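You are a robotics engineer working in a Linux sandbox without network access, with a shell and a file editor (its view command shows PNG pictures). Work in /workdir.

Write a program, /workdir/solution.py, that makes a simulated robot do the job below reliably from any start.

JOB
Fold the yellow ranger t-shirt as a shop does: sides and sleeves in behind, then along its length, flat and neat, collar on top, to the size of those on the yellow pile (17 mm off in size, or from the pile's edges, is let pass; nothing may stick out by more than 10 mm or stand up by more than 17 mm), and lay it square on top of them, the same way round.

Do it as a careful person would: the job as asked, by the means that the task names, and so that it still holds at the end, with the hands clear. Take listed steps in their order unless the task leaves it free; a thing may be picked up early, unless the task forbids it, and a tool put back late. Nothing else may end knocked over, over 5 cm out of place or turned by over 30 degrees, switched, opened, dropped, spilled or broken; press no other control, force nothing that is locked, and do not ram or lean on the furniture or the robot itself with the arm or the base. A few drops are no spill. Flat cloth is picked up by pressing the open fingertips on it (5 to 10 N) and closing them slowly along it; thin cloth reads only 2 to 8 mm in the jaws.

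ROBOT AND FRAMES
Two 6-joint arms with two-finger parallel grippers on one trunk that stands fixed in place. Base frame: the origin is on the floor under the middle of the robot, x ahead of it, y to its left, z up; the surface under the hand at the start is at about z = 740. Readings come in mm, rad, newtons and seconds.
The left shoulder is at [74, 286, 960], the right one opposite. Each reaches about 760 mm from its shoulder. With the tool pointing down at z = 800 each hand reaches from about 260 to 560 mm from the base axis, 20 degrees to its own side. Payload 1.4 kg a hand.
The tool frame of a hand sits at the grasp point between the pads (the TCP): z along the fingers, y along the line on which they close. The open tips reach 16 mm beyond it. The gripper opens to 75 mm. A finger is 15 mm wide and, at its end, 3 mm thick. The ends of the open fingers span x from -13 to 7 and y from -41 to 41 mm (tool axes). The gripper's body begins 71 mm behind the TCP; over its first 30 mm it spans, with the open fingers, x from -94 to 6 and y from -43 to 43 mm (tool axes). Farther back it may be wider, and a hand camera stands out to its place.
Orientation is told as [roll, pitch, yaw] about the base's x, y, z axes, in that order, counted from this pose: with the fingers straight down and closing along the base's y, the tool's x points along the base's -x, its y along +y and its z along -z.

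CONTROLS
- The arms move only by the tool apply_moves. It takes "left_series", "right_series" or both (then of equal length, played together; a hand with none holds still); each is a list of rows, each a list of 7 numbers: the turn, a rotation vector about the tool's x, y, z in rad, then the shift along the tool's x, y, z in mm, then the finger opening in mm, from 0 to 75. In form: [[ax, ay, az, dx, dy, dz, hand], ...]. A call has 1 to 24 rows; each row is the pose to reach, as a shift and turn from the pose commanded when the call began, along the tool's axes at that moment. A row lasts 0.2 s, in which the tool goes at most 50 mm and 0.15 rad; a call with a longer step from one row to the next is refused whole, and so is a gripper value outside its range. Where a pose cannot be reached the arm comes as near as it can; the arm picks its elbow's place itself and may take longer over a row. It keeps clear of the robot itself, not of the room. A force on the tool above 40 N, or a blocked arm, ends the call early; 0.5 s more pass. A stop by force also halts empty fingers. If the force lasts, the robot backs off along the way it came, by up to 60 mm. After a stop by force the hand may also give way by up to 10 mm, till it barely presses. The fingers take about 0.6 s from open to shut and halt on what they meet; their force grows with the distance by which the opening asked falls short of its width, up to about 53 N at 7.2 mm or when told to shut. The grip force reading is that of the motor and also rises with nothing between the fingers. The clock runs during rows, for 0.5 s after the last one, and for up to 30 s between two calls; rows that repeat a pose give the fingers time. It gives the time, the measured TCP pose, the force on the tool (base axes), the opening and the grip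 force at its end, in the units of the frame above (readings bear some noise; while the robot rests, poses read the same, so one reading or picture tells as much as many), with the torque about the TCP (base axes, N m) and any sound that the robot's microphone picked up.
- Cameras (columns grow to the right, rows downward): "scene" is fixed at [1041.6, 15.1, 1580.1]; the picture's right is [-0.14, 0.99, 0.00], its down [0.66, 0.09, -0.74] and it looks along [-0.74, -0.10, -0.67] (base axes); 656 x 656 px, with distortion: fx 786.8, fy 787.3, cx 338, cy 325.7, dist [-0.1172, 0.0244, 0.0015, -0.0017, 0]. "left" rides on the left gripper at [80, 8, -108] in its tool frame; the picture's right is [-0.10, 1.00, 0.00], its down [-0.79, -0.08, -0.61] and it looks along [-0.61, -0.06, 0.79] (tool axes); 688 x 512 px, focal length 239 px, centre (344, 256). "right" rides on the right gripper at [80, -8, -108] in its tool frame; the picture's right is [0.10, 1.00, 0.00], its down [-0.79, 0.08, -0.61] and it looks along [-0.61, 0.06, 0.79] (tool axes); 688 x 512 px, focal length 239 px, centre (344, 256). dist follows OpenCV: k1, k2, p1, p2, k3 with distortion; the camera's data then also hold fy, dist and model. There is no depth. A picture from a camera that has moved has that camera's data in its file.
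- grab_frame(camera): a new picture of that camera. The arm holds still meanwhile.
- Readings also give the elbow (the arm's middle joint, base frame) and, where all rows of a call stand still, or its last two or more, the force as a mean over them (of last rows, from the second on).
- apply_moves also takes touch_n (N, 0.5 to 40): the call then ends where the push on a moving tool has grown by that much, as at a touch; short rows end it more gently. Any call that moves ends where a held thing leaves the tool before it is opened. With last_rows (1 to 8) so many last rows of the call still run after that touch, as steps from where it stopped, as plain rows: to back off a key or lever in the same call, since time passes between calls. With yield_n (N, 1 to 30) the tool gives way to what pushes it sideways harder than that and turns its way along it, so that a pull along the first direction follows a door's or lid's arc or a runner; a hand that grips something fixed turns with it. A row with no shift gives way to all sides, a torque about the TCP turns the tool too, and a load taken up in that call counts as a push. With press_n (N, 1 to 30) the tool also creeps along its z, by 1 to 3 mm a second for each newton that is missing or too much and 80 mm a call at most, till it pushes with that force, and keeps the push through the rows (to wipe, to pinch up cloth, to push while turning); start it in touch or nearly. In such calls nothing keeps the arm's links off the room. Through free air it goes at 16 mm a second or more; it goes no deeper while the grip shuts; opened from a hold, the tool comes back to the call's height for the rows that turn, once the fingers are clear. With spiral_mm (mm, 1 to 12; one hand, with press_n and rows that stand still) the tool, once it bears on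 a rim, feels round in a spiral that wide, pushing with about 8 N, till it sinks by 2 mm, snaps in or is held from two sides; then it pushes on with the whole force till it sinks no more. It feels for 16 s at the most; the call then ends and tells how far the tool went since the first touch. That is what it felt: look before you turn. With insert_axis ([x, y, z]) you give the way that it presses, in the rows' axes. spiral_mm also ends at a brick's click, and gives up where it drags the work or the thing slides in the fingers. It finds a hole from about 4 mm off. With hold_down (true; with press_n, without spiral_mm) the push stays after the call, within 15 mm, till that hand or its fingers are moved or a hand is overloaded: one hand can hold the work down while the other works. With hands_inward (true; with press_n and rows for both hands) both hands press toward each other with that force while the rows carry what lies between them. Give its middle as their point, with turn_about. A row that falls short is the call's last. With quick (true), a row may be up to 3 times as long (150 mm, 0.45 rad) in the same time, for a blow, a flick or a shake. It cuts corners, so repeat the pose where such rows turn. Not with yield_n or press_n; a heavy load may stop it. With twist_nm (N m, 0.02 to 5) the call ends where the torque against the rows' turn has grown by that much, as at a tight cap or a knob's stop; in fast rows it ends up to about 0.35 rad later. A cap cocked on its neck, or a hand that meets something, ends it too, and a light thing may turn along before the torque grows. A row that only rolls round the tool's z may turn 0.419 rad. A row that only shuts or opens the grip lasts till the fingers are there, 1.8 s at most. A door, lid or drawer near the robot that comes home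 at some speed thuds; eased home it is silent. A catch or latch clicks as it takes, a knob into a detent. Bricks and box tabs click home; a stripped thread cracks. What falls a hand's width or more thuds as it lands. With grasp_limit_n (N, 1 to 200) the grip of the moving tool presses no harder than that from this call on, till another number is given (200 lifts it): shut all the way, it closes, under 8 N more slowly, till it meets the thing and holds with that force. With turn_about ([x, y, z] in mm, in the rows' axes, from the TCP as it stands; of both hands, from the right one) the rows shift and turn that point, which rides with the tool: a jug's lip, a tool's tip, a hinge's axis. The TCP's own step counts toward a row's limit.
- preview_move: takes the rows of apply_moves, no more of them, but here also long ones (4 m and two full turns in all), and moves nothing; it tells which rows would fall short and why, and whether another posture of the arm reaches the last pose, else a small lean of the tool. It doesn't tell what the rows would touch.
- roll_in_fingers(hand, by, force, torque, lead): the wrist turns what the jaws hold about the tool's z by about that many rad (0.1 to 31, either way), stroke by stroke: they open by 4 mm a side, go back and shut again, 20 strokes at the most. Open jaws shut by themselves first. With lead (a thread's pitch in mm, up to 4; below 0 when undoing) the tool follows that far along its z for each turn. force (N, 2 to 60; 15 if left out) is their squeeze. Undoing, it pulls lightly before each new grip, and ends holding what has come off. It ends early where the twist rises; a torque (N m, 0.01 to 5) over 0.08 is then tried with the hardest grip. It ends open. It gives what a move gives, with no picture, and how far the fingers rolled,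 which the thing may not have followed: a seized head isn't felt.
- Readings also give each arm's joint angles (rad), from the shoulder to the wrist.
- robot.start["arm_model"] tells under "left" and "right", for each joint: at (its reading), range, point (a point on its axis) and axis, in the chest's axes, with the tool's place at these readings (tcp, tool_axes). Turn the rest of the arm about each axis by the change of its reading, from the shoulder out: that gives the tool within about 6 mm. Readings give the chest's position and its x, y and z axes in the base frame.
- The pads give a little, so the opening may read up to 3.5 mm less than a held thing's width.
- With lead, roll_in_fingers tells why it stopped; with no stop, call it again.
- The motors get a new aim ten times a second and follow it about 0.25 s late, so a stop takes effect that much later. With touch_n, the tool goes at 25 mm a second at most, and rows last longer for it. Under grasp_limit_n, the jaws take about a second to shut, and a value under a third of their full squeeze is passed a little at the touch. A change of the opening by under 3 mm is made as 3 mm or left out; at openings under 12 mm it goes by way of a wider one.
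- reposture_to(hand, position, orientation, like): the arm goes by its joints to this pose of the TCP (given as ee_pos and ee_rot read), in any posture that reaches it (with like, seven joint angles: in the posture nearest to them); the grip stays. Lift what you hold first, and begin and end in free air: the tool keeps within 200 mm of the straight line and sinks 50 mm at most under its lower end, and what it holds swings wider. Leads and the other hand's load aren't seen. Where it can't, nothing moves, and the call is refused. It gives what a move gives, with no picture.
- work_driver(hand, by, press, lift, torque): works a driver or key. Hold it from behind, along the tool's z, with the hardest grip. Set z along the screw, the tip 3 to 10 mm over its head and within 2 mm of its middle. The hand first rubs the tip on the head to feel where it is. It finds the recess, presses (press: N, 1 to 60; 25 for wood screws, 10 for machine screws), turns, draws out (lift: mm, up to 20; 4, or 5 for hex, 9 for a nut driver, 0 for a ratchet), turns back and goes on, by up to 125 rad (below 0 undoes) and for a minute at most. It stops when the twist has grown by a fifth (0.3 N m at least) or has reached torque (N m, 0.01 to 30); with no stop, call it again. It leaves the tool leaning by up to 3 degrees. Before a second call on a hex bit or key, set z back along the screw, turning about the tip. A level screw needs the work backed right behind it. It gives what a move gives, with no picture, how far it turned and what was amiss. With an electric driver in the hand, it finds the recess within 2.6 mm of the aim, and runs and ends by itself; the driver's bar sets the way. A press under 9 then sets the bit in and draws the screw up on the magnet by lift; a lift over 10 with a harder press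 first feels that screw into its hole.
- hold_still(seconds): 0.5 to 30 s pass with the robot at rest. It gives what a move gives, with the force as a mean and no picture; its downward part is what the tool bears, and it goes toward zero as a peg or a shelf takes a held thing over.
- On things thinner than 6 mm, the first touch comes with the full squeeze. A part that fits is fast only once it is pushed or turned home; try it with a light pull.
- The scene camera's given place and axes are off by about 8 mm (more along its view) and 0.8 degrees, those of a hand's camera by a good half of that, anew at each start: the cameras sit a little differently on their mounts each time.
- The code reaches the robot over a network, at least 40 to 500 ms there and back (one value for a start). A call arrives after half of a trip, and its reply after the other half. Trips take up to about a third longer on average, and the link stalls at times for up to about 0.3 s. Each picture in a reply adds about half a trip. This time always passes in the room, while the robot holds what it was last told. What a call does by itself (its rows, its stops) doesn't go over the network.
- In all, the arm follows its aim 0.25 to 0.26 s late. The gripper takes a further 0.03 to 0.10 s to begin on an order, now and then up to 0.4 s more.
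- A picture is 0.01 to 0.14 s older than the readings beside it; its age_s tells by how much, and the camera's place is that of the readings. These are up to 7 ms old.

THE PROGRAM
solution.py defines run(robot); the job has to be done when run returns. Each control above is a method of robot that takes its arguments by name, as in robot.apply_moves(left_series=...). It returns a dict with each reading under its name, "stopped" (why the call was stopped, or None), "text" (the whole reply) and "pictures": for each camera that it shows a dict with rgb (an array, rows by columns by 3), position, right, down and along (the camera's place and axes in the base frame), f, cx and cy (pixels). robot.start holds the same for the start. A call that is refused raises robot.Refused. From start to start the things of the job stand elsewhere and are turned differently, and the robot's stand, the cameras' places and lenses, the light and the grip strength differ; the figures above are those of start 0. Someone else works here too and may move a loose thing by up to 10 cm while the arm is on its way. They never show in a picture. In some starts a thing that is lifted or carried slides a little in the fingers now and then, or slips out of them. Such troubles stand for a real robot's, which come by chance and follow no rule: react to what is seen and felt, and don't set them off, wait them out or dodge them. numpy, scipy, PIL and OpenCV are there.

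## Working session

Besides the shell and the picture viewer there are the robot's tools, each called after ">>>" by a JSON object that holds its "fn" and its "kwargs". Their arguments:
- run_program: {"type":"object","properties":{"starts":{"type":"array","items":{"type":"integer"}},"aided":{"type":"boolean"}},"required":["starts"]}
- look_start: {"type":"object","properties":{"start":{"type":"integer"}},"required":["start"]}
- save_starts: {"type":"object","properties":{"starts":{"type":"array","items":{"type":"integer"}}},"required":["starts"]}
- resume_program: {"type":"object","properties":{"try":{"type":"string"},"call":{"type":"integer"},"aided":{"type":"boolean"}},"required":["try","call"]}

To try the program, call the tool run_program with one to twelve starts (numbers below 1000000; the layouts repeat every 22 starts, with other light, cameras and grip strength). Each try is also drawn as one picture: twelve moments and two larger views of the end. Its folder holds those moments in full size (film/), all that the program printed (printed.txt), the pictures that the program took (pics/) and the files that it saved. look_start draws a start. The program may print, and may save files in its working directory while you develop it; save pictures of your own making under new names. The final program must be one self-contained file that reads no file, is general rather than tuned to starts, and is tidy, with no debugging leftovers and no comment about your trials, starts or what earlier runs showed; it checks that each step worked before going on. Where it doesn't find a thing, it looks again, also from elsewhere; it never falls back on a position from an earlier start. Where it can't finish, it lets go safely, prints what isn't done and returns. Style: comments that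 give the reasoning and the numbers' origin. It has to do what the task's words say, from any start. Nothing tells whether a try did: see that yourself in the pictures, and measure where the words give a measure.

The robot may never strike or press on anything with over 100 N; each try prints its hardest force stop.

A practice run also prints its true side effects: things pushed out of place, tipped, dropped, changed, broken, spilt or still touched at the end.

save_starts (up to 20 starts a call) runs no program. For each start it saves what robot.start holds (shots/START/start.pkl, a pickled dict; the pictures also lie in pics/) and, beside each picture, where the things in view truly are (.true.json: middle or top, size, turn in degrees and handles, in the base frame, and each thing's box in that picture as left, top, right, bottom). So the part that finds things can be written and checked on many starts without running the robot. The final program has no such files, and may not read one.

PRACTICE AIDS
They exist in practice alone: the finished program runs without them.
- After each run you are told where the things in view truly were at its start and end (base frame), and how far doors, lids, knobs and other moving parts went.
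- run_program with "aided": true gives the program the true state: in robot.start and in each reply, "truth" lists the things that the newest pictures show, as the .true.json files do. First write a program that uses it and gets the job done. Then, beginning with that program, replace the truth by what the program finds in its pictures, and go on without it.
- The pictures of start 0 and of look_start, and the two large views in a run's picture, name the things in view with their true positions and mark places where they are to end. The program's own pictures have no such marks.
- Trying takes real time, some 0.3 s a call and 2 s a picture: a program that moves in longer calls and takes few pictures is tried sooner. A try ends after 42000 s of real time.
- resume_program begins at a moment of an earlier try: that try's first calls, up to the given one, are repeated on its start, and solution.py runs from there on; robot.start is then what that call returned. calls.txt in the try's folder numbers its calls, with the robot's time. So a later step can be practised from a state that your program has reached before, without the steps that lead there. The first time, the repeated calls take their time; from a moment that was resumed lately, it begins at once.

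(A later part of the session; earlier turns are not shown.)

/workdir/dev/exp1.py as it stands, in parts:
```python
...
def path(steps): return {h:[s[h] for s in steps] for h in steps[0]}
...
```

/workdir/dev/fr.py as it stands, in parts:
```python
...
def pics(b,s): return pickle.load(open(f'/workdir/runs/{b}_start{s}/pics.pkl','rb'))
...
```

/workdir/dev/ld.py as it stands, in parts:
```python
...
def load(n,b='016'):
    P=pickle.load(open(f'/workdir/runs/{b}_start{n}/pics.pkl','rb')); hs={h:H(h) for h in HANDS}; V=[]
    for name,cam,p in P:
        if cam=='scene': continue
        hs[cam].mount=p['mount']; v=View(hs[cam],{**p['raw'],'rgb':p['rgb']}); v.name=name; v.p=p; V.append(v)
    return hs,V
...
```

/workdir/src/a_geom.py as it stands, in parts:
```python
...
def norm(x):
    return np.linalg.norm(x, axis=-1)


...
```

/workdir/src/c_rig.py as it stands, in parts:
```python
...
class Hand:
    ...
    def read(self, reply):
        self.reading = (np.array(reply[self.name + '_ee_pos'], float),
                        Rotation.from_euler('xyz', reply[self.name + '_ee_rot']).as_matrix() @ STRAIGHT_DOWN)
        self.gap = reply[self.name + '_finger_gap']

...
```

```bash
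cd /workdir; cat src/b_vision.py; cat dev/sum.sh dev/q.sh dev/both.sh dev/e.py dev/sc.py
```

```text
# -------------------------------------------------------------------- vision

def colour_masks(rgb):
    """The smoothed picture, and where it shows cloth and bare table.

    Yellow cloth and its green print lack blue, which tells them from the grey
    table in any light; orange wood lacks green as well."""
    image = cv2.GaussianBlur(rgb.astype(np.float32), (0, 0), 0.8) + 2
    r, g, b = np.moveaxis(image, 2, 0)
    cloth = (b < 0.62 * g) & (g > 0.66 * r) & (g > 30)
    cloth = cv2.morphologyEx(cloth.astype(np.uint8), cv2.MORPH_OPEN, np.ones((3, 3), np.uint8)) > 0
    bare = (b > 0.7 * g) & (g > 0.75 * np.median(g[cloth] if cloth.any() else g))
    return image, cloth, bare


def cloth_edges(image, cloth):
    """Sub-pixel points where cloth borders on bare table, and their outward normals."""
    contours, _ = cv2.findContours(cloth.astype(np.uint8), cv2.RETR_EXTERNAL, cv2.CHAIN_APPROX_NONE)
    steps = np.arange(-4, 4.1, 0.5)
    points, normals = [np.zeros((0, 2))], [np.zeros((0, 2))]
    for contour in contours:
        if cv2.contourArea(contour) < 300:
            continue
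        line = ndimage.gaussian_filter1d(contour[:, 0].astype(float), 2, axis=0, mode='wrap')
        along = np.roll(line, -2, 0) - np.roll(line, 2, 0)
        out = along[:, ::-1] * [-1, 1] / (norm(along)[:, None] + 1e-9)
        probe = line[:, None] + steps[:, None] * out[:, None]
        g, b = (ndimage.map_coordinates(image[..., c], [probe[..., 1], probe[..., 0]], order=1, mode='nearest')
                for c in (1, 2))
        yellow = g - b
        inner, outer = yellow[:, :3].mean(1), yellow[:, -3:].mean(1)
        # Outside must lie table, not the picture's border or a dark finger.
        good = (((probe > 1) & (probe < np.array(cloth.shape[::-1]) - 2)).all((1, 2))
                & (g[:, -1] > 0.62 * g[:, 0]) & (b[:, -1] > 0.66 * g[:, -1]) & (inner - outer > 12))
        share = np.clip((yellow - outer[:, None]) / (inner - outer + 1e-6)[:, None], 0, 1)
        points.append((line + (share.sum(1) * 0.5 - 3.8)[:, None] * out)[good])
        normals.append(out[good])
    return np.vstack(points), np.vstack(normals)


class View:
    """One picture of a hand camera, with what is needed to lay it onto a level plane."""

    def __init__(self, hand, picture):
        self.hand = hand
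        self.focal, self.centre = picture['f'], np.array([picture['cx'], picture['cy']])
        place, axes = camera_pose(picture)
        R = axes @ hand.mount[1].T
        self.tool = (place - R @ hand.mount[0], R)
        self.joints = posture(hand.name, *self.tool)[2:]
        self.image, self.cloth, self.bare = colour_masks(picture['rgb'])
        self.edge, self.outward = cloth_edges(self.image, self.cloth)

    def camera(self, error=None):
        """Place, axes and focal length of the camera, put right by the hand's errors."""
        e = self.hand.error if error is None else error
        p, R = displaced(*self.tool, *self.joints, e)
        return (p + R @ (self.hand.mount[0] + e[6:9]), R @ self.hand.mount[1] @ turn(e[9:12]),
                self.focal * (1 + e[12]))

    def on_plane(self, pixels, z, error=None):
        place, axes, focal = self.camera(error)
        rays = np.c_[(pixels - self.centre) / focal, np.ones(len(pixels))] @ axes.T
        return place[:2] + rays[:, :2] * ((z - place[2]) / np.minimum(rays[:, 2], -1e-3))[:, None]

    def pixels(self, xy, z):
        place, axes, focal = self.camera()
        q = (np.concatenate([xy, np.full_like(xy[..., :1], z)], -1) - place) @ axes
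        return q[..., :2] / np.maximum(q[..., 2:], 1) * focal + self.centre

    def sample(self, layer, xy, z):
        at = self.pixels(xy, z).astype(np.float32)
        return cv2.remap(layer.astype(np.float32), at[..., 0], at[..., 1], cv2.INTER_LINEAR)

    def outline(self, z):
        """The cloth's edge on the plane z: points, outward normals and a pixel's size in mm."""
        points = self.on_plane(self.edge, z)
        along = self.on_plane(self.edge + self.outward[:, ::-1] * [-1, 1], z) - points
        out = self.on_plane(self.edge + self.outward, z) - points
        normals = along[:, ::-1] * [-1, 1] / (norm(along)[:, None] + 1e-9)
        size = (normals * out).sum(1)
        return points, normals * np.sign(size)[:, None], np.abs(size)

    def edge_beyond(self, xy, outward, z, reach=30):
        """How far the cloth's edge lies from a point in the direction outward, or None."""
        points, normals, _ = self.outline(z)
        ahead, aside = Frame(xy, bearing(outward)).local(points).T
        near = (abs(ahead) < reach) & (abs(aside) < 7) & (normals @ outward > 0.3)
        return float(np.median(ahead[near])) if near.sum() >= 4 else None

    def print_middle(self, xy, z):
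        """The middle of the green print within a folded shirt's reach of a point, or None."""
        grid = xy + 2.0 * np.stack(np.mgrid[-70:71, -70:71], -1)
        green = self.sample(self.cloth & (self.image[..., 1] > 1.1 * self.image[..., 0]), grid, z) > 0.5
        return grid[green].mean(0) if green.sum() > 150 else None

    def fingertips(self):
        """Pixels of the two wide-open fingertips, or None."""
        light = self.image[..., :2].max(2)
        tips = []
        for x, y in np.round(self.tip_pixels(NO_ERROR)).astype(int):
            patch = light[y - 22:y + 40, x - 25:x + 26]
            dark, bright = np.percentile(patch, [8, 70])
            labels, count = ndimage.label(patch < dark + 0.35 * (bright - dark))
            if bright < 1.4 * dark or not labels[-1].any():
                return None
            rows, columns = np.nonzero(labels == np.bincount(labels[-1][labels[-1] > 0]).argmax())
            if rows.min() == 0:
                return None
            tips.append([x - 25 + columns[rows <= rows.min() + 2].mean(), y - 22 + rows.min()])
        return np.array(tips)

    def tip_pixels(self, error):
        q = (OPEN_TIPS - self.hand.mount[0] - error[6:9]) @ (self.hand.mount[1] @ turn(error[9:12]))
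        return q[:, :2] / q[:, 2:] * self.focal * (1 + error[12]) + self.centre


# The corners of the open fingertips that stand highest in the picture, in tool axes.
OPEN_TIPS = np.array([[3.0, -39.3, 16], [3.0, 39.3, 16]])

# Spread of a hand's errors: six joint offsets, the camera's shift and turn on its
# mount, its focal length, and a shift of the whole arm. They follow the stated
# tolerances: degrees in the wrist, millimetres and half a degree for the camera.
ERROR_SPREAD = np.r_[rad([0.8, 0.4, 0.5, 2.7, 1.5, 2.4]), 3, 3, 6, rad([0.3] * 3), 0.01, 2, 4, 2]
NO_ERROR = np.zeros(len(ERROR_SPREAD))


def camera_pose(picture):
    u, _, vt = np.linalg.svd(np.array([picture['right'], picture['down'], picture['along']]).T)
    return np.array(picture['position'], float), u @ vt


class Template:
    """An outline, clockwise seen from above, as dense points with outward normals."""

    def __init__(self, corners):
        points, normals = [], []
        for a, b in zip(corners, np.roll(corners, -1, 0)):
            count = max(1, int(norm(b - a)))
            points.append(a + ((np.arange(count) + 0.5) / count)[:, None] * (b - a))
            normals.append(np.tile(perp(b - a) / norm(b - a), (count, 1)))
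        self.corners, self.points, self.normals = corners, np.vstack(points), np.vstack(normals)
        # Normals count in the match, so that an edge is not taken for the one that faces it.
        self.tree = cKDTree(np.c_[self.points, 15 * self.normals])

    def match(self, frame, points, normals):
        """For edge points: the distance to the outline, and its nearest points and normals."""
        distance, index = self.tree.query(np.c_[frame.local(points), 15 * frame.local(normals + frame.origin)])
        return distance, self.points[index], self.normals[index]

    def fit(self, frame, points, normals, reach=(60, 40, 25, 15, 12, 12)):
        """Pull the frame onto the edge points; also gives the share of the outline that is seen there."""
        for limit in reach:
            distance, near, facing = self.match(frame, points, normals)
            use = distance < limit
            if use.sum() < 30:
                return frame, 0.0
            q, n = frame.local(points[use]), facing[use]
            gap = ((q - near[use]) * n).sum(1)
            weight = 1 / np.sqrt(1 + (4 * gap / limit)**2)
            lever = (q[:, 0] * n[:, 1] - q[:, 1] * n[:, 0]) / 200
            A = np.c_[n, lever] * weight[:, None]
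            da, db, swing = np.linalg.solve(A.T @ A + 0.3 * np.eye(3), A.T @ (gap * weight))
            frame = Frame(frame.at(da, db), frame.angle + swing / 200)
        return frame, float(np.mean(cKDTree(frame.local(points)).query(self.points)[0] < 8))

    def agreement(self, frame, points, normals):
        """The share of the edge points near the outline that lie right on it."""
        distance = self.match(frame, points, normals)[0]
        return float(np.sum(distance < 10) / max(np.sum(distance < 40), 30))

    def search(self, views, z, ignore=()):
        """The frame in which the outline best covers cloth and is ringed by table; and a score, 1 at best."""
        cell, corner, size = 8.0, np.array([-200.0, -1100]), 93
        grid = corner + cell * np.stack(np.mgrid[:170, :250], -1)
        evidence = np.zeros(grid.shape[:2], np.float32)
        for view in views:
            evidence += view.sample(view.cloth.astype(int) - view.bare, grid, z)
        evidence = np.clip(evidence, -1, 1)
        for polygon in ignore:
            cv2.fillPoly(evidence, [np.round((polygon - corner) / cell)[:, ::-1].astype(np.int32)], 0)
        middle, best = self.points.mean(0), (-1, None)
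        for angle in rad(np.arange(-180, 180, 6)):
            inside = np.zeros((size, size), np.float32)
            polygon = Frame((size // 2, size // 2), angle).world((self.corners - middle) / cell)
            cv2.fillPoly(inside, [np.round(polygon[:, ::-1]).astype(np.int32)], 1)
            kernel = 2 * inside - cv2.dilate(inside, np.ones((9, 9), np.uint8))
            score = cv2.filter2D(evidence, -1, kernel, borderType=cv2.BORDER_CONSTANT) / np.abs(kernel).sum()
            i = np.unravel_index(score.argmax(), score.shape)
            if score[i] > best[0]:
                best = (score[i], Frame(Frame(grid[i], angle).at(*-middle), angle))
        return best[1], float(best[0])


def calibrate(views, shirt):
    """Fit the shirt's frame and both hands' errors to all pictures of the spread shirt.

    The readings are off by degrees, which is centimetres on the table. The shirt is
    a flat target of known outline, and the fingertips show how each camera is mounted."""
    hands = list({view.hand.name: view.hand for view in views}.values())
    tips = [view.fingertips() for view in views]
    for limit in (70, 35, 18, 12):
        matches = []
        for view in views:
            points, normals, size = (x[::3] for x in view.outline(TABLE))
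            distance, near, facing = SPREAD.match(shirt, points, normals)
            use = (distance < limit) & (size < 8)
            matches.append((view.edge[::3][use], near[use], facing[use], size[use]))

        def unpack(x):
            return Frame(x[:2], x[2] / 200), {h.name: e * ERROR_SPREAD for h, e in zip(hands, x[3:].reshape(len(hands), -1))}

        def residuals(x):
            frame, errors = unpack(x)
            parts = []
            for view, tip, (pixels, near, facing, size) in zip(views, tips, matches):
                error = errors[view.hand.name]
                gap = ((frame.local(view.on_plane(pixels, TABLE, error)) - near) * facing).sum(1) / (size + 0.7)
                # Neighbouring edge points share their errors, hence the small weight.
                parts.append(0.4 * gap / (1 + (8 * gap / limit)**2)**0.25)
                if tip is not None:
                    parts.append(np.tanh((view.tip_pixels(error) - tip).ravel() / 15) * 7)
            return np.concatenate(parts + [x[3:]])

        x = np.r_[shirt.origin, shirt.angle * 200, np.concatenate([h.error / ERROR_SPREAD for h in hands])]
        shirt, errors = unpack(least_squares(residuals, x, max_nfev=6).x)
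        for hand in hands:
            hand.recalibrate(errors[hand.name])
    return shirt


class Oblong(Frame):
    """A roughly oblong outline. The frame sits in the middle of its rear edge."""

    def __init__(self, points, normals, angle):
        # Four times the normals' direction is the same on all four sides.
        angle += np.angle(np.exp(4j * (np.arctan2(normals[:, 1], normals[:, 0]) - angle)).sum()) / 4
        for _ in range(3):
            frame = Frame((0, 0), angle)
            q, n = frame.local(points), frame.local(normals)
            sides = [q[n @ facing > 0.8] for facing in ((-1, 0), (1, 0), (0, 1), (0, -1))]
            if min(map(len, sides)) < 15:
                raise Failed('the cloth does not show four edges')
            slopes = [theilslopes(*side[::max(1, len(side) // 60)].T[::-1])[0] for side in sides[2:]]
            angle += np.mean(slopes)
        rear, front, left, right = (np.median(side[:, i // 2]) for i, side in enumerate(sides))
        super().__init__(frame.at(rear, (left + right) / 2), frame.angle)
        self.length, self.width = front - rear, left - right
        self.points, self.normals = self.local(points), n
        self.middle = self.at(self.length / 2, 0)

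    def side_at(self, a, side):
        """Where the left (side 1) or the right (side -1) edge runs at a."""
        near = (abs(self.points[:, 0] - a) < 30) & (side * self.normals[:, 1] > 0.7)
        return np.median(self.points[near, 1]) if near.sum() > 4 else side * self.width / 2

    def __repr__(self): return Frame.__repr__(self) + ' %.0f x %.0f' % (self.length, self.width)  #dev


SPREAD = Template(SHIRT)
ON_PILE = Template(np.array([(-1, 1), (1, 1), (1, -1), (-1, -1)]) * FOLDED / 2)


b=$1; for d in /workdir/runs/${b}_start*; do s=${d##*start}; echo -n "$s L$((s%22)): "; grep -h "packet (\|PINCH\|REL\|stopped\|Failed:\|Error\|TRUE [BH] \| side \|held" $d/log.txt | grep -v "in row . (.*left the tool\|left the tool" | sed -E 's/^ *[0-9.]+ w *[0-9]+ //; s/^side (-?1).*/s\1/; s/TRUE (.) top ([0-9]+).*/\1\2/; s/PINCH (.).* op [0-9]+ gap /\1/; s/packet \(.* (.*)\)/pk \1/; s/.*(stopped).{11}.*: (.{14}).*/\1 \2/; s/REL/\n  REL/; s/\.([] ])/\1/g; s/  +/ /g; s/\[ /[/g' | awk '/REL/{n++; if(n==2)next} NF' | tr '\n' ';' ; echo; done
# q.sh run... : compact truth and pinch lines
for r in "$@"; do echo "== $r"; grep -h "TRUE\|PINCH\|REL\|VAR\|stopped\|Failed\|Error\|AT \|PATH\|OUT" /workdir/runs/${r}*/log.txt | sed -E 's/^ *[0-9.]+ w *[0-9]+ //; s/ c \[.* hd / hd /; s/ cor .*//; s/TRUE //' | cut -c1-150; done
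# both.sh scene-names top-names run:start
cd /workdir; n=$(echo $1 | tr ',' '\n' | wc -l); python dev/sc.py $n $1 $3; cp dev/m.png dev/m1.png; python dev/e.py 4 0.85 $2 $3; python -c "
import cv2,numpy as np
a,b=cv2.imread('dev/m1.png'),cv2.imread('dev/m.png'); a=cv2.resize(a,(b.shape[1],a.shape[0]*b.shape[1]//a.shape[1]),interpolation=cv2.INTER_AREA); cv2.imwrite('dev/m.png',np.vstack([a,b]))"
import sys,glob,re; sys.path.insert(0,'/workdir/dev')
from fr import *
# e.py cols res name batch[:start] ... : last view of that name in the frame of the pile's true final pose
cols,res,name=int(sys.argv[1]),float(sys.argv[2]),sys.argv[3]; ims=[]; R=[]
for a in sys.argv[4:]: R+=[a.split(':')] if ':' in a else [(a,d.split('start')[1]) for d in sorted(glob.glob(f'/workdir/runs/{a}_start*'))]
for b,s in R:
    P=pics(b,s); T=open(f'/workdir/runs/{b}_start{s}/log.txt').read()
    for nm in name.split(','):
        try: p=get(P,nm)
        except IndexError: continue
        if nm=='H': x,y,t=map(float,re.findall(r'packet \((-?\d+),(-?\d+) (\S+)\)',T)[-1]); th=np.radians(t); o=np.array([x,y])+110*np.array([np.cos(th),np.sin(th)]); z=755
        else: x,y,t=map(float,re.findall(r"TRUE "+nm+r" .*pile \('\[(-?\d+),(-?\d+),\d+\]', (\S+)\)",T)[-1]); o,th,z=(x,y),np.radians(t),816
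        im=inframe(p,o,th,z,(-145,145),(-125,125),res,1000)
        cv2.rectangle(im,(int((125-94.5)/res),int((145-114.5)/res)),(int((125+94.5)/res),int((145+114.5)/res)),(255,0,0),1)
        cv2.putText(im,f'{b} {s} {nm}',(3,12),0,0.45,(0,0,255),1); ims.append(im)
save(ims,cols)
import sys,re; sys.path.insert(0,'/workdir/dev')
from fr import *
# sc.py cols names batch:start ... : scene crops round the truth of the shirt
cols=int(sys.argv[1]); ims=[]
import glob
R_=[]
for a in sys.argv[3:]: R_+=[a.split(':')] if ':' in a else [(a,d.split('start')[1]) for d in sorted(glob.glob(f'/workdir/runs/{a}_start*'))]
for b,s in R_:
    P=pics(b,s)
    for nm in sys.argv[2].split(','):
        try: p=get(P,nm,'scene')
        except IndexError: continue
        t=[t for t in p['truth'] if 'ranger' in t['name']]
        c,R=cam(p); q=(np.array(t[0]['centre'])-c)@R if t else np.array([0,0,1]); x,y=(q[:2]/q[2]*p['f']+[p['cx'],p['cy']]).astype(int)
        x,y=np.clip([x,y],20,636)
        im=cv2.copyMakeBorder(p['rgb'][...,::-1],200,200,200,200,0)[y+200-110:y+200+110,x+200-110:x+200+110]
        im=cv2.resize(im,None,fx=1.4,fy=1.4,interpolation=cv2.INTER_CUBIC); im=np.clip(im*1.5,0,255).astype(np.uint8); cv2.putText(im,f'{b} {s} {nm}',(3,12),0,0.45,(0,0,255),1); ims.append(im)
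save(ims,cols)
```

```bash
cd /workdir; cat runs/040_start4282/reply.txt 2>/dev/null; ls runs/038_start4282 runs/040_start4282; bash dev/q.sh 038; bash dev/both.sh scr,scl,lift,hang,half,down H,one,pat,end "038:4282"
```

```text
runs/038_start4282:
calls.txt
film
film.png
log.txt
pics
pics.pkl
printed.txt
solution.py
state_bring_pile_near.pkl
state_lay_on_pile.pkl
state_put_pile_back.pkl
state_square_up.pkl

runs/040_start4282:
calls.txt
film
film.png
log.txt
pics
pics.pkl
printed.txt
solution.py
state_bring_pile_near.pkl
state_lay_on_pile.pkl
state_put_pile_back.pkl
state_square_up.pkl
== 038
H top 781.0 hd 4.1 sides [210,188,173,190]
scoop/skim | r 386,-10,765 e 1,-2,4 F 0,0,0 g 59.8 stopped in row 2 (right hand): the force on the tool changed by as muc 
PINCH right T op 60 gap 7.0
AT [ 39. -61.] plan [ 34. -68.]
scr top 781.0 hd 4.5 sides [192,190,173,180]
PINCH left T op 60 gap 7.3
AT [39. 69.] plan [34. 73.]
scl top 781.0 hd 4.0 sides [191,190,161,178]
lift top 869.0 hd -1.6 sides [146,176,144,178]
hang top 1032.0 hd 14.5 sides [98,213,83,160]
half top 914.0 hd 7.3 sides [135,205,113,179]
down top 840.0 hd 4.5 sides [179,223,176,181]
AT [ 4. -3.] [2. 1.] 21 16
one top 837.0 hd 3.8 sides [193,223,187,180]
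REL nose [16.  4.] neck [229.   3.] turn -2.2 size 189 202 top 837.0
pat top 832.0 hd 4.1 sides [195,225,188,180]
REL nose [14.  3.] neck [228.   4.] turn -1.9 size 190 203 top 832.0
end top 832.0 hd 4.1 sides [195,225,188,180]
REL nose [14.  3.] neck [228.   4.] turn -1.9 size 190 203 top 832.0
```

View /workdir/start0/pics/000_scene.png

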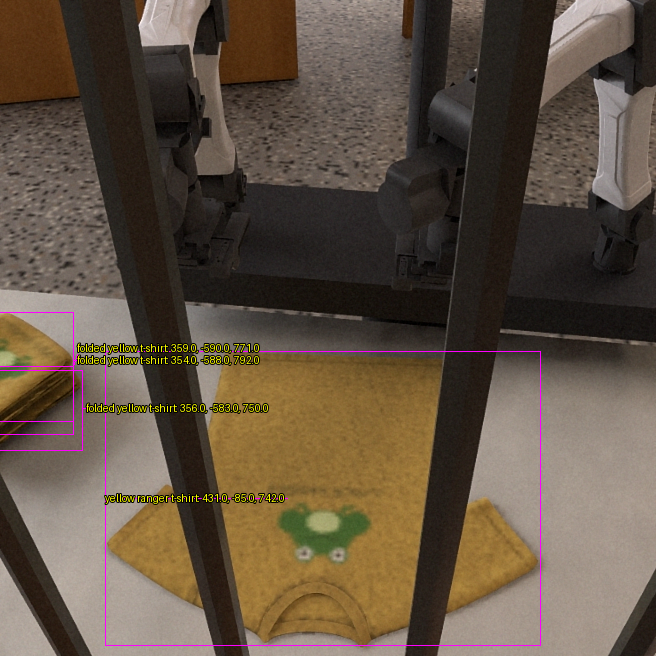

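View /workdir/dev/m.png

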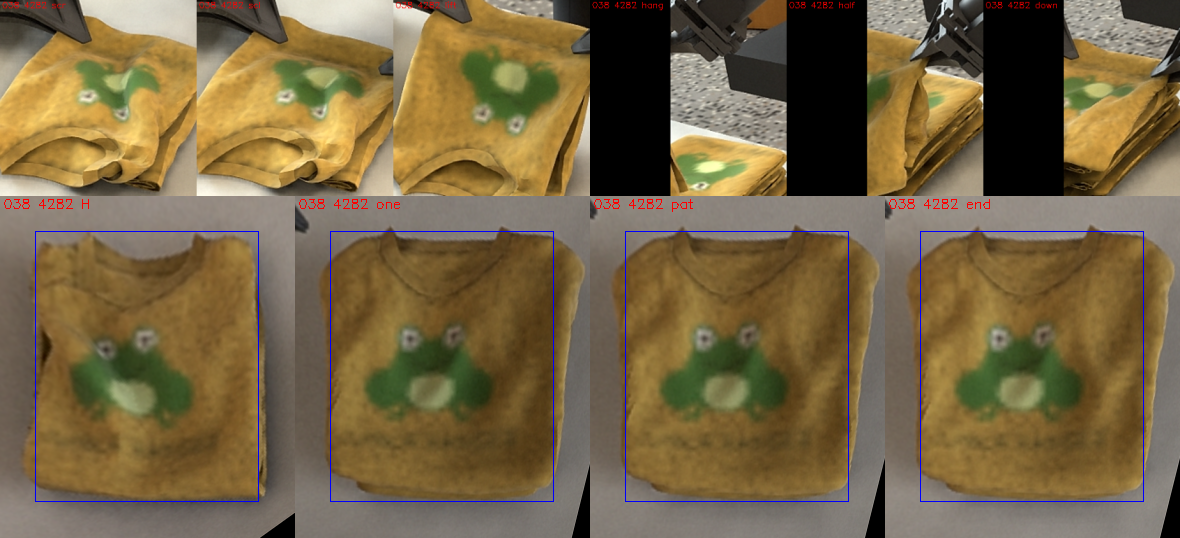

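```bash
cd /workdir; diff src/d_job_037.py src/d_job_038.py; cat runs/038_start4282/printed.txt | tail -20
```

```text
274,275c274,275
<         return min(hand.ease([jaws(hand, nose, (172, b * hand.side), PILE_TOP + 10, 35) for b in (68, 120)]
<                              + [jaws(hand, nose, (90, 62 * hand.side), PILE_TOP + 100)]) for hand in self.rig.hands)
---
>         return min(hand.ease([jaws(hand, nose, (38, b * hand.side), PILE_TOP + 10, 35) for b in (62, 120)]
>                              + [jaws(hand, nose, (190, 62 * hand.side), PILE_TOP + 200)]) for hand in self.rig.hands)
279c279
<         if self.carrying_ease(home) > 0.08:
---
>         if self.carrying_ease(home) > 0.0:
285c285
<             if dock.origin[0] >= min(home.origin[0], 345) and dock.origin[1] < left_limit and self.carrying_ease(dock) > 0.14:
---
>             if dock.origin[0] >= min(home.origin[0], 345) and dock.origin[1] < left_limit and self.carrying_ease(dock) > 0.05:
344,359c344,355
<     def grip_side(self, hand, packet, a):
<         """Pinch all layers of one side of the packet; gives the place that is held."""
<         rig, out = self.rig, hand.side * packet.v
<         edge = packet.at(a, packet.side_at(a, hand.side))
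<         depth, dip, opening = D.var('G', (28, 14, 42))
< 
<         def station(xy, z):
<             # One fingertip lands on the packet, the other on the table, a centimetre lower.
<             return hand.station(xy, z, packet.angle, -out * rad(dip), level=True)
< 
<         rig.jump(hand, station(edge, TABLE + 70))
<         offset = rig.view(hand).edge_beyond(edge, out, TABLE + 3)
<         held = edge + ((offset or 0) - depth) * out
<         rig.pinch({hand: station(held + opening / 2 * out, TABLE + 4)}, opening, -out)
<         D.say('AT', offset, packet.local(held).round(), packet.local(hand.where()[:2]).round())  #dev
<         return packet.local(held + 4 * out)
---
>     def scoop(self, hand, packet, place):
>         """Slide the lower finger under a corner of the packet's fold and shut the jaws on all layers."""
>         rig = self.rig
> 
>         def at(z, back, opening=60):
>             return hand.within_reach(jaws(hand, packet, place, z, opening, back))
> 
>         rig.jump(hand, at(TABLE + 60, 68))
>         z = rig.touch_down({hand: at(TABLE, 68)}, load=0, opening=60, depth=12)[hand] - at(0, 68)[2]
>         rig.skim(hand, at(z + 2, 68), at(z + 2, 0))
>         rig.play({hand: [(at(z - 3 + (60 - width) * 0.1, 0, width), width) for width in (50, 40, 30, 18, 0, 0)]})
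>         D.say('PINCH', hand.name, 'T op 60 gap', hand.gap); D.say('AT', packet.local(hand.where()[:2]).round(), 'plan', place.round())  #dev
362c358
<         """Hang the packet from its sides near the collar, and lay it down on the pile from the fold on."""
---
>         """Hang the packet from the corners of its fold, and draw it down onto the pile from the collar on."""
365,366c361,362
<         short, touch, rest, taut, ahead = D.var('T', (42, 10, 10, 3, 12))
<         a, held = packet.length - short, {}
---
>         a, inset, touch, rest, taut, ahead = D.var('T', (34, 32, 185, 10, 3, 8))
>         held = {}
368c364,366
<             held[hand] = self.grip_side(hand, packet, a) + [0, taut * hand.side]
---
>             self.scoop(hand, packet, np.array([a, packet.side_at(a, hand.side) - inset * hand.side]))
>             held[hand] = packet.local(hand.where()[:2]) + [0, taut * hand.side]
>             D.shot(rig, 'sc' + hand.name[0], 'scene')  #dev
371,378c369,376
<         def both(steps, lean=1):
<             return {hand: [hand.within_reach(jaws(hand, between(packet, goal, share), place - [behind, 0], z, lean=lean))
<                            for share, behind, z in steps] for hand, place in held.items()}
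< 
<         top = PILE_TOP + a + 18
<         rig.go(both([(0, 0, TABLE + 30)], 0.5), speed=100)
<         rig.go(both([(0, 30, TABLE + 110)]), speed=130); D.shot(rig, 'lift', 'scene')  #dev
<         rig.go(both([(0, 80, top), (0.33, 100, top), (0.67, 115, top), (1, a - 45, top)]), speed=130, dwell=2)
---
>         def both(steps):
>             return {hand: [hand.within_reach(jaws(hand, between(packet, goal, share), place + [forward, 0], z))
>                            for share, forward, z in steps] for hand, place in held.items()}
> 
>         tail = 228 - a
>         top = PILE_TOP + tail + 12
>         rig.go(both([(0, 0, TABLE + 25), (0, 20, TABLE + 110)]), speed=130); D.shot(rig, 'lift', 'scene')  #dev
>         rig.go(both([(0, 90, top), (0.33, 110, top), (0.67, 130, top), (1, touch - a, top)]), speed=130, dwell=2)
380c378,380
<         rig.go(both([(1, (a - touch) * s, PILE_TOP + rest + 8 + (a - 15) * s) for s in (0.88, 0.7, 0.5, 0.25, 0.1)]), speed=100)
---
>         rig.go(both([(1, (touch - a) * s, PILE_TOP + rest + 8 + (tail - 45) * s) for s in (0.95, 0.75, 0.5)]), speed=100)
>         D.shot(rig, 'half', 'scene')  #dev
>         rig.go(both([(1, (touch - a) * s, PILE_TOP + rest + 8 + (tail - 45) * s) for s in (0.25, 0.1)]), speed=100)
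384c384
<         # The upper finger opens while the lower one stays, then that one is drawn out from under the edge.
---
>         # The upper finger opens while the lower one stays, then that one is drawn out from under the packet.
388,389c388,389
<         rig.go({hand: [hand.within_reach(fix[hand] + jaws(hand, goal, place + [0, back * hand.side], PILE_TOP + rest + z, 30))
<                        for back, z in ((20, 0), (45, 3), (55, 10), (60, 60))] for hand, place in held.items()}, speed=120)
---
>         rig.go({hand: [hand.within_reach(fix[hand] + jaws(hand, goal, place + [0, out * hand.side], PILE_TOP + rest + z, 30))
>                        for out, z in ((20, 0), (45, 3), (55, 10), (60, 60))] for hand, place in held.items()}, speed=120)
420,422c420,423
< def jaws(hand, frame, place, z, opening=0, lean=1):
<     """The station that points in at a packet's side, with its lower fingertip at a place in the frame."""
<     k = np.r_[frame.at(*place), z, frame.angle, unit(frame.angle - hand.side * INWARD) * SCOOP_LEAN * lean]
---
> def jaws(hand, frame, place, z, opening=0, back=0):
>     """The station that points in under a packet's side, its lower fingertip back mm before a place in the frame."""
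>     pointing = frame.angle - hand.side * INWARD
>     k = np.r_[frame.at(*place) - back * unit(pointing), z, pointing + hand.side * np.pi / 2, unit(pointing) * SCOOP_LEAN]
```

```bash
cd /workdir; cat dev/fr.py; python - <<'E'
import sys,pickle,glob,numpy as np
sys.path.insert(0,'dev')
P=pickle.load(open('runs/038_start4282/pics.pkl','rb'))
for n,c,p in P:
    if n=='end':
        for t in p['truth']: print(t)
E
```

```text
import sys,pickle,numpy as np,cv2
sys.path.insert(0,'/workdir/dev')
def cam(p):
    u,_,vt=np.linalg.svd(np.array([p['right'],p['down'],p['along']]).T); return np.array(p['position']),u@vt
def inframe(p,o,th,z,ar,br,res=1.0,step=50):
    a,b=np.meshgrid(np.arange(ar[1],ar[0],-res),np.arange(br[1],br[0],-res),indexing='ij'); u=np.array([np.cos(th),np.sin(th)])
    c,R=cam(p); Q=(np.stack([o[0]+a*u[0]-b*u[1],o[1]+a*u[1]+b*u[0],np.full_like(a,z)],-1)-c)@R; w=np.maximum(Q[...,2],1)
    im=cv2.remap(np.ascontiguousarray(p['rgb'][...,::-1]),(Q[...,0]/w*p['f']+p['cx']).astype(np.float32),(Q[...,1]/w*p['f']+p['cy']).astype(np.float32),cv2.INTER_CUBIC)
    for ga in range(-100,600,step):
        for gb in range(-300,301,step): cv2.drawMarker(im,(int((br[1]-gb)/res),int((ar[1]-ga)/res)),(255,0,0) if ga%100 else (0,0,255),cv2.MARKER_CROSS,5,1)
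    return im
def pics(b,s): return pickle.load(open(f'/workdir/runs/{b}_start{s}/pics.pkl','rb'))
def get(P,n,c='right',i=-1): return [p for name,cc,p in P if name==n and cc==c][i]
def save(ims,cols,f='/workdir/dev/m.png'):
    H=max(i.shape[0] for i in ims); W=max(i.shape[1] for i in ims); rows=-(-len(ims)//cols); M=np.zeros((rows*H,cols*W,3),np.uint8)
    for i,im in enumerate(ims): M[i//cols*H:i//cols*H+im.shape[0],i%cols*W:i%cols*W+im.shape[1]]=im
    cv2.imwrite(f,M)
{'name': 'yellow ranger t-shirt', 'centre': [401.0, -286.0, 813.0], 'corners': [[308.0, -382.0, 807.0], [503.0, -393.0, 805.0], [482.0, -168.0, 791.0], [297.0, -202.0, 820.0]], 'top_z': 832.0, 'own_corners': [[480.0, -222.0, 814.0], [489.0, -347.0, 812.0], [468.0, -297.0, 808.0], [469.0, -296.0, 816.0]], 'lies_open': 0.32, 'neck': [515.0, -270.0, 802.0]}
{'name': 'folded yellow t-shirt', 'centre': [399.0, -286.0, 792.0], 'size': [189.0, 229.0, 21.0], 'yaw': -84.0, 'tilt': 0, 'foot_top_z': [782.0, 802.0]}
{'name': 'folded yellow t-shirt', 'centre': [412.0, -282.0, 771.0], 'size': [189.0, 229.0, 21.0], 'yaw': -83.0, 'tilt': 0, 'foot_top_z': [758.0, 783.0]}
{'name': 'folded yellow t-shirt', 'centre': [406.0, -279.0, 750.0], 'size': [189.0, 229.0, 21.0], 'yaw': -86.0, 'tilt': 0, 'foot_top_z': [738.0, 762.0]}
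```

```bash
cd /workdir; bash dev/sum.sh 037; python dev/e.py 6 1.15 H,pat 037
```

```text
4510 L0: s1;r4.2;l4.4;held 3.9 4.2;r3.4;l2.6;B781;l2.6;r0.0;r3.6;pk 5.8 208 x 192;H786;r4.9;l3.9;held 3.9 4.9; REL nose [8 -5] neck [219 7] turn 1.3 size 205 177 top 843.0; REL nose [6 -5] neck [220 5] turn 1.0 size 206 180 top 838.0;
4533 L1: s1;r3.6;l4.4;held 3.2 4.4;r2.4;l2.8;B767;l4.4;r4.0;pk 3.1 214 x 200;H775;r4.0;l4.4;held 4.0 4.0; REL nose [29 -0] neck [224 29] turn 8.0 size 178 188 top 843.0;<run_path>.Failed: the pile was not found;
4556 L2: s1;r2.9;l5.2;held 2.9 4.9;r2.7;l2.7;B770;l2.9;r3.6;pk 1.1 219 x 202;H776;r3.5;l2.7;held 2.6 3.4; REL nose [17 -12] neck [205 7] turn 7.5 size 194 188 top 846.0; REL nose [13 -14] neck [207 6] turn 7.3 size 199 186 top 842.0;
4580 L4: s1;r2.9;l4.6;held 2.6 4.6;r2.3;l2.0;B768;l3.5;r4.1;pk 5.5 219 x 193;H777;r4.6;l3.8;held 3.5 4.6; REL nose [23 0] neck [220 10] turn -0.3 size 190 194 top 848.0; REL nose [22 -3] neck [220 8] turn 0.6 size 189 194 top 843.0;
4603 L5: s-1;l3.5;r4.5;held 3.5 4.2;l2.5;r2.8;B768;l2.2;r3.8;pk -5.8 204 x 208;H781;r3.0;l4.5;held 4.2 2.8; REL nose [40 5] neck [218 7] turn 3.5 size 156 198 top 854.0; REL nose [36 9] neck [219 8] turn 2.4 size 161 198 top 842.0;
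4627 L7: s1;r3.4;l4.2;held 3.4 4.2;r2.5;l2.7;B765;l4.2;r4.0;pk 1.1 214 x 201;H781;r0.0;l4.8;held 4.6 0.0; REL nose [9 139] neck [184 93] turn -11.5 size 211 70 top 838.0; REL nose [0 163] neck [182 101] turn -0.1 size 171 108 top 800.0;
4651 L9: s-1;l3.6;r3.9;held 3.3 3.9;l2.4;r2.4;B778;l3.6;r4.2;pk -5.2 212 x 198;H779;r3.9;l3.9;held 3.9 3.9; REL nose [5 -9] neck [217 13] turn 4.7 size 204 183 top 839.0; REL nose [4 -11] neck [217 14] turn 5.3 size 206 182 top 836.0;
4677 L13: s1;r3.7;l4.8;held 3.7 4.6;r2.6;l3.1;B765;l3.1;r4.0;pk -1.8 209 x 192;H778;r4.6;l4.0;held 4.0 4.6; REL nose [6 -11] neck [219 -15] turn 4.4 size 198 176 top 837.0; REL nose [4 -10] neck [218 -12] turn 5.4 size 198 178 top 833.0;
4701 L15: s1;r3.5;l3.9;held 3.5 3.9;r3.1;l3.1;B767;l3.9;r3.1;pk 7.2 206 x 200;H797;r3.9;l3.1;held 3.1 3.9; REL nose [-1 -13] neck [173 10] turn 11.2 size 198 170 top 849.0;<run_path>.Failed: the right hand cannot reach its place;
4727 L19: s-1;l3.4;r4.2;held 3.4 3.8;l2.3;r2.9;B769;l2.5;r4.0;pk -6.6 215 x 202;H780;r4.4;l4.6;held 4.6 4.2; REL nose [-47 148] neck [219 -10] turn -32.9 size 322 108 top 842.0;<run_path>.Failed: the pile was not found;
4750 L20: s1;r4.6;l4.2;held 4.2 4.2;r3.4;l2.7;B765;l4.2;r3.4;pk -3.1 222 x 191;H774;r4.6;l3.4;held 3.4 4.2; REL nose [17 5] neck [225 8] turn 1.3 size 203 203 top 847.0;<run_path>.Failed: the pile was not found;
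4773 L21: s-1;l3.8;r4.1;held 3.6 3.8;l2.9;r3.1;B767;l3.6;r4.3;pk -11.4 205 x 198;H779;r3.8;l4.8;held 4.8 3.8; REL nose [37 51] neck [227 14] turn -12.1 size 182 161 top 861.0;<run_path>.Failed: the pile was not found;
```

View /workdir/dev/m.png

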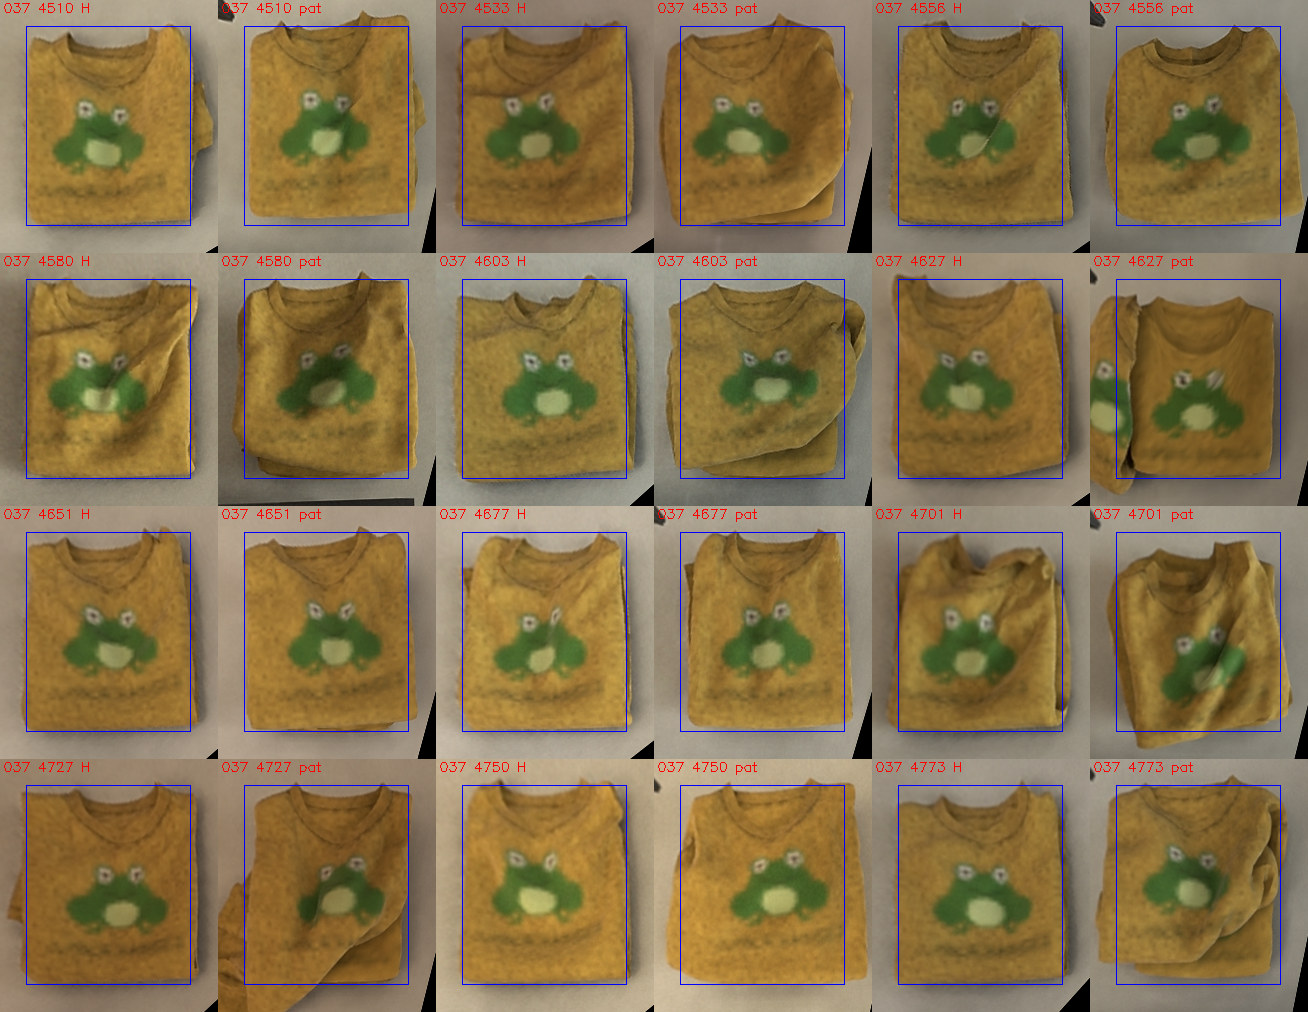

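```bash
cd /workdir; cat > dev/hem.py <<'E'
import sys,re,glob,numpy as np
for d in sorted(glob.glob(f'/workdir/runs/{sys.argv[1]}_start*')):
    T=open(d+'/log.txt').read()
    try:
        x,y,t,l,w=map(float,re.findall(r'packet \((-?\d+),(-?\d+) (\S+)\) (\d+) x (\d+)',T)[-1])
    except IndexError: continue
    u=np.array([np.cos(np.radians(t)),np.sin(np.radians(t))]); M=np.array([u,[-u[1],u[0]]]).T
    g=lambda n,k:np.array(eval(re.findall(r'TRUE '+n+r' .*? '+k+r' (\S+)',T)[-1]),float)
    loc=lambda p:((p[...,:2]-[x,y])@M).round().astype(int).tolist()
    own=g('R','own'); 
    print(d[-4:],'pk',(x,y,t),l,w,'hem',loc(g('H','own')[:2]),'neck',loc(g('H','neck')),'cor',sorted(loc(g('H','cor'))),'strip',re.findall(r'strip .*?\) (\d+ x \d+)',T)[-1],'R hem-neck',round(np.linalg.norm(own[:2,:2].mean(0)-g('R','neck')[:2])),re.findall(r'drawn (.*)',T)[-1][:5])
E
python dev/hem.py 037; grep -h "TRUE" runs/037_start4651/log.txt | cut -c1-260 | head -3; python - <<'E'
import json
print([t for t in json.load(open('/workdir/start0/pics/000_scene.true.json'))] if True else '')
E
```

```text
4510 pk (353.0, 40.0, 5.8) 208.0 192.0 hem [[185, 12], [150, -67]] neck [204, -6] cor [[-7, 80], [-3, -95], [198, -84], [203, 80]] strip 427 x 178 R hem-neck 409 [-77.
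4533 pk (345.0, 41.0, 3.1) 214.0 200.0 hem [[184, 41], [177, -35]] neck [211, -2] cor [[0, 88], [7, -98], [204, 87], [210, -91]] strip 436 x 184 R hem-neck 428 [-87.
4556 pk (358.0, 37.0, 1.1) 219.0 202.0 hem [[181, 39], [175, -50]] neck [218, -1] cor [[0, 87], [11, -104], [207, 90], [208, -87]] strip 436 x 186 R hem-neck 428 [-79.
4580 pk (355.0, 33.0, 5.5) 219.0 193.0 hem [[184, 29], [166, -33]] neck [208, 0] cor [[-4, 86], [5, -99], [202, 76], [203, -101]] strip 429 x 174 R hem-neck 424 [-82.
4603 pk (334.0, 43.0, -5.8) 204.0 208.0 hem [[169, 32], [182, -30]] neck [208, -3] cor [[-9, 88], [5, -101], [195, 94], [219, -80]] strip 433 x 188 R hem-neck 421 [-84.
4627 pk (349.0, 31.0, 1.1) 214.0 201.0 hem [[188, 37], [177, -36]] neck [210, 22] cor [[-1, 89], [13, -96], [208, 83], [212, -70]] strip 433 x 187 R hem-neck 427 [-81.
4651 pk (337.0, 54.0, -5.2) 212.0 198.0 hem [[177, 41], [184, -25]] neck [212, 3] cor [[-5, 86], [2, -104], [199, 84], [216, -79]] strip 431 x 185 R hem-neck 426 [-82.
4677 pk (340.0, 38.0, -1.8) 209.0 192.0 hem [[185, 39], [177, -28]] neck [205, -12] cor [[-7, 82], [0, -96], [177, 101], [209, -80]] strip 433 x 180 R hem-neck 427 [-82.
4701 pk (358.0, 24.0, 7.2) 206.0 200.0 hem [[190, 44], [175, -55]] neck [155, -8] cor [[-1, -91], [1, 101], [175, -83], [178, 98]] strip 424 x 176 R hem-neck 425 [None
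4727 pk (343.0, 51.0, -6.6) 215.0 202.0 hem [[174, 22], [187, -27]] neck [208, -11] cor [[-2, 86], [0, -101], [196, 88], [208, -97]] strip 433 x 186 R hem-neck 424 [-79.
4750 pk (356.0, 28.0, -3.1) 222.0 191.0 hem [[169, 40], [167, -21]] neck [219, 14] cor [[0, 93], [2, -93], [210, 93], [216, -72]] strip 436 x 182 R hem-neck 426 [-83.
4773 pk (348.0, 51.0, -11.4) 205.0 198.0 hem [[173, 30], [188, -28]] neck [205, -4] cor [[-5, 90], [4, -98], [197, 91], [210, -81]] strip 428 x 184 R hem-neck 421 [-71.
 79.2 w 593 TRUE S top 768.0 c [461,-9,745] own [[304,196,742],[486,222,750],[449,-135,747],[299,-157,749]] neck [530,-194,742] hd 3.7 sides [318,403,259,350] cor [[289,-156],[607,-172],[550,227],[293,194]] pile ('[500,-496,792]', -22.0)
110.3 w 830 TRUE B top 778.0 c [484,1,748] own [[405,211,751],[476,228,750],[444,-130,747],[525,-85,776]] neck [524,-192,742] hd 10.2 sides [158,411,182,417] cor [[446,-201],[602,-173],[541,234],[360,208]] pile ('[500,-496,792]', -22.0)
129.0 w 946 TRUE R top 778.0 c [443,41,747] own [[669,72,751],[668,3,749],[325,110,746],[347,20,775]] neck [243,49,742] hd -2.6 sides [421,183,420,158] cor [[663,-63],[675,120],[255,126],[243,-32]] pile ('[500,-496,792]', -22.0)Traceback (most recent call last):
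  File "<stdin>", line 2, in <module>
FileNotFoundError: [Errno 2] No such file or directory: '/workdir/start0/pics/000_scene.true.json'
```

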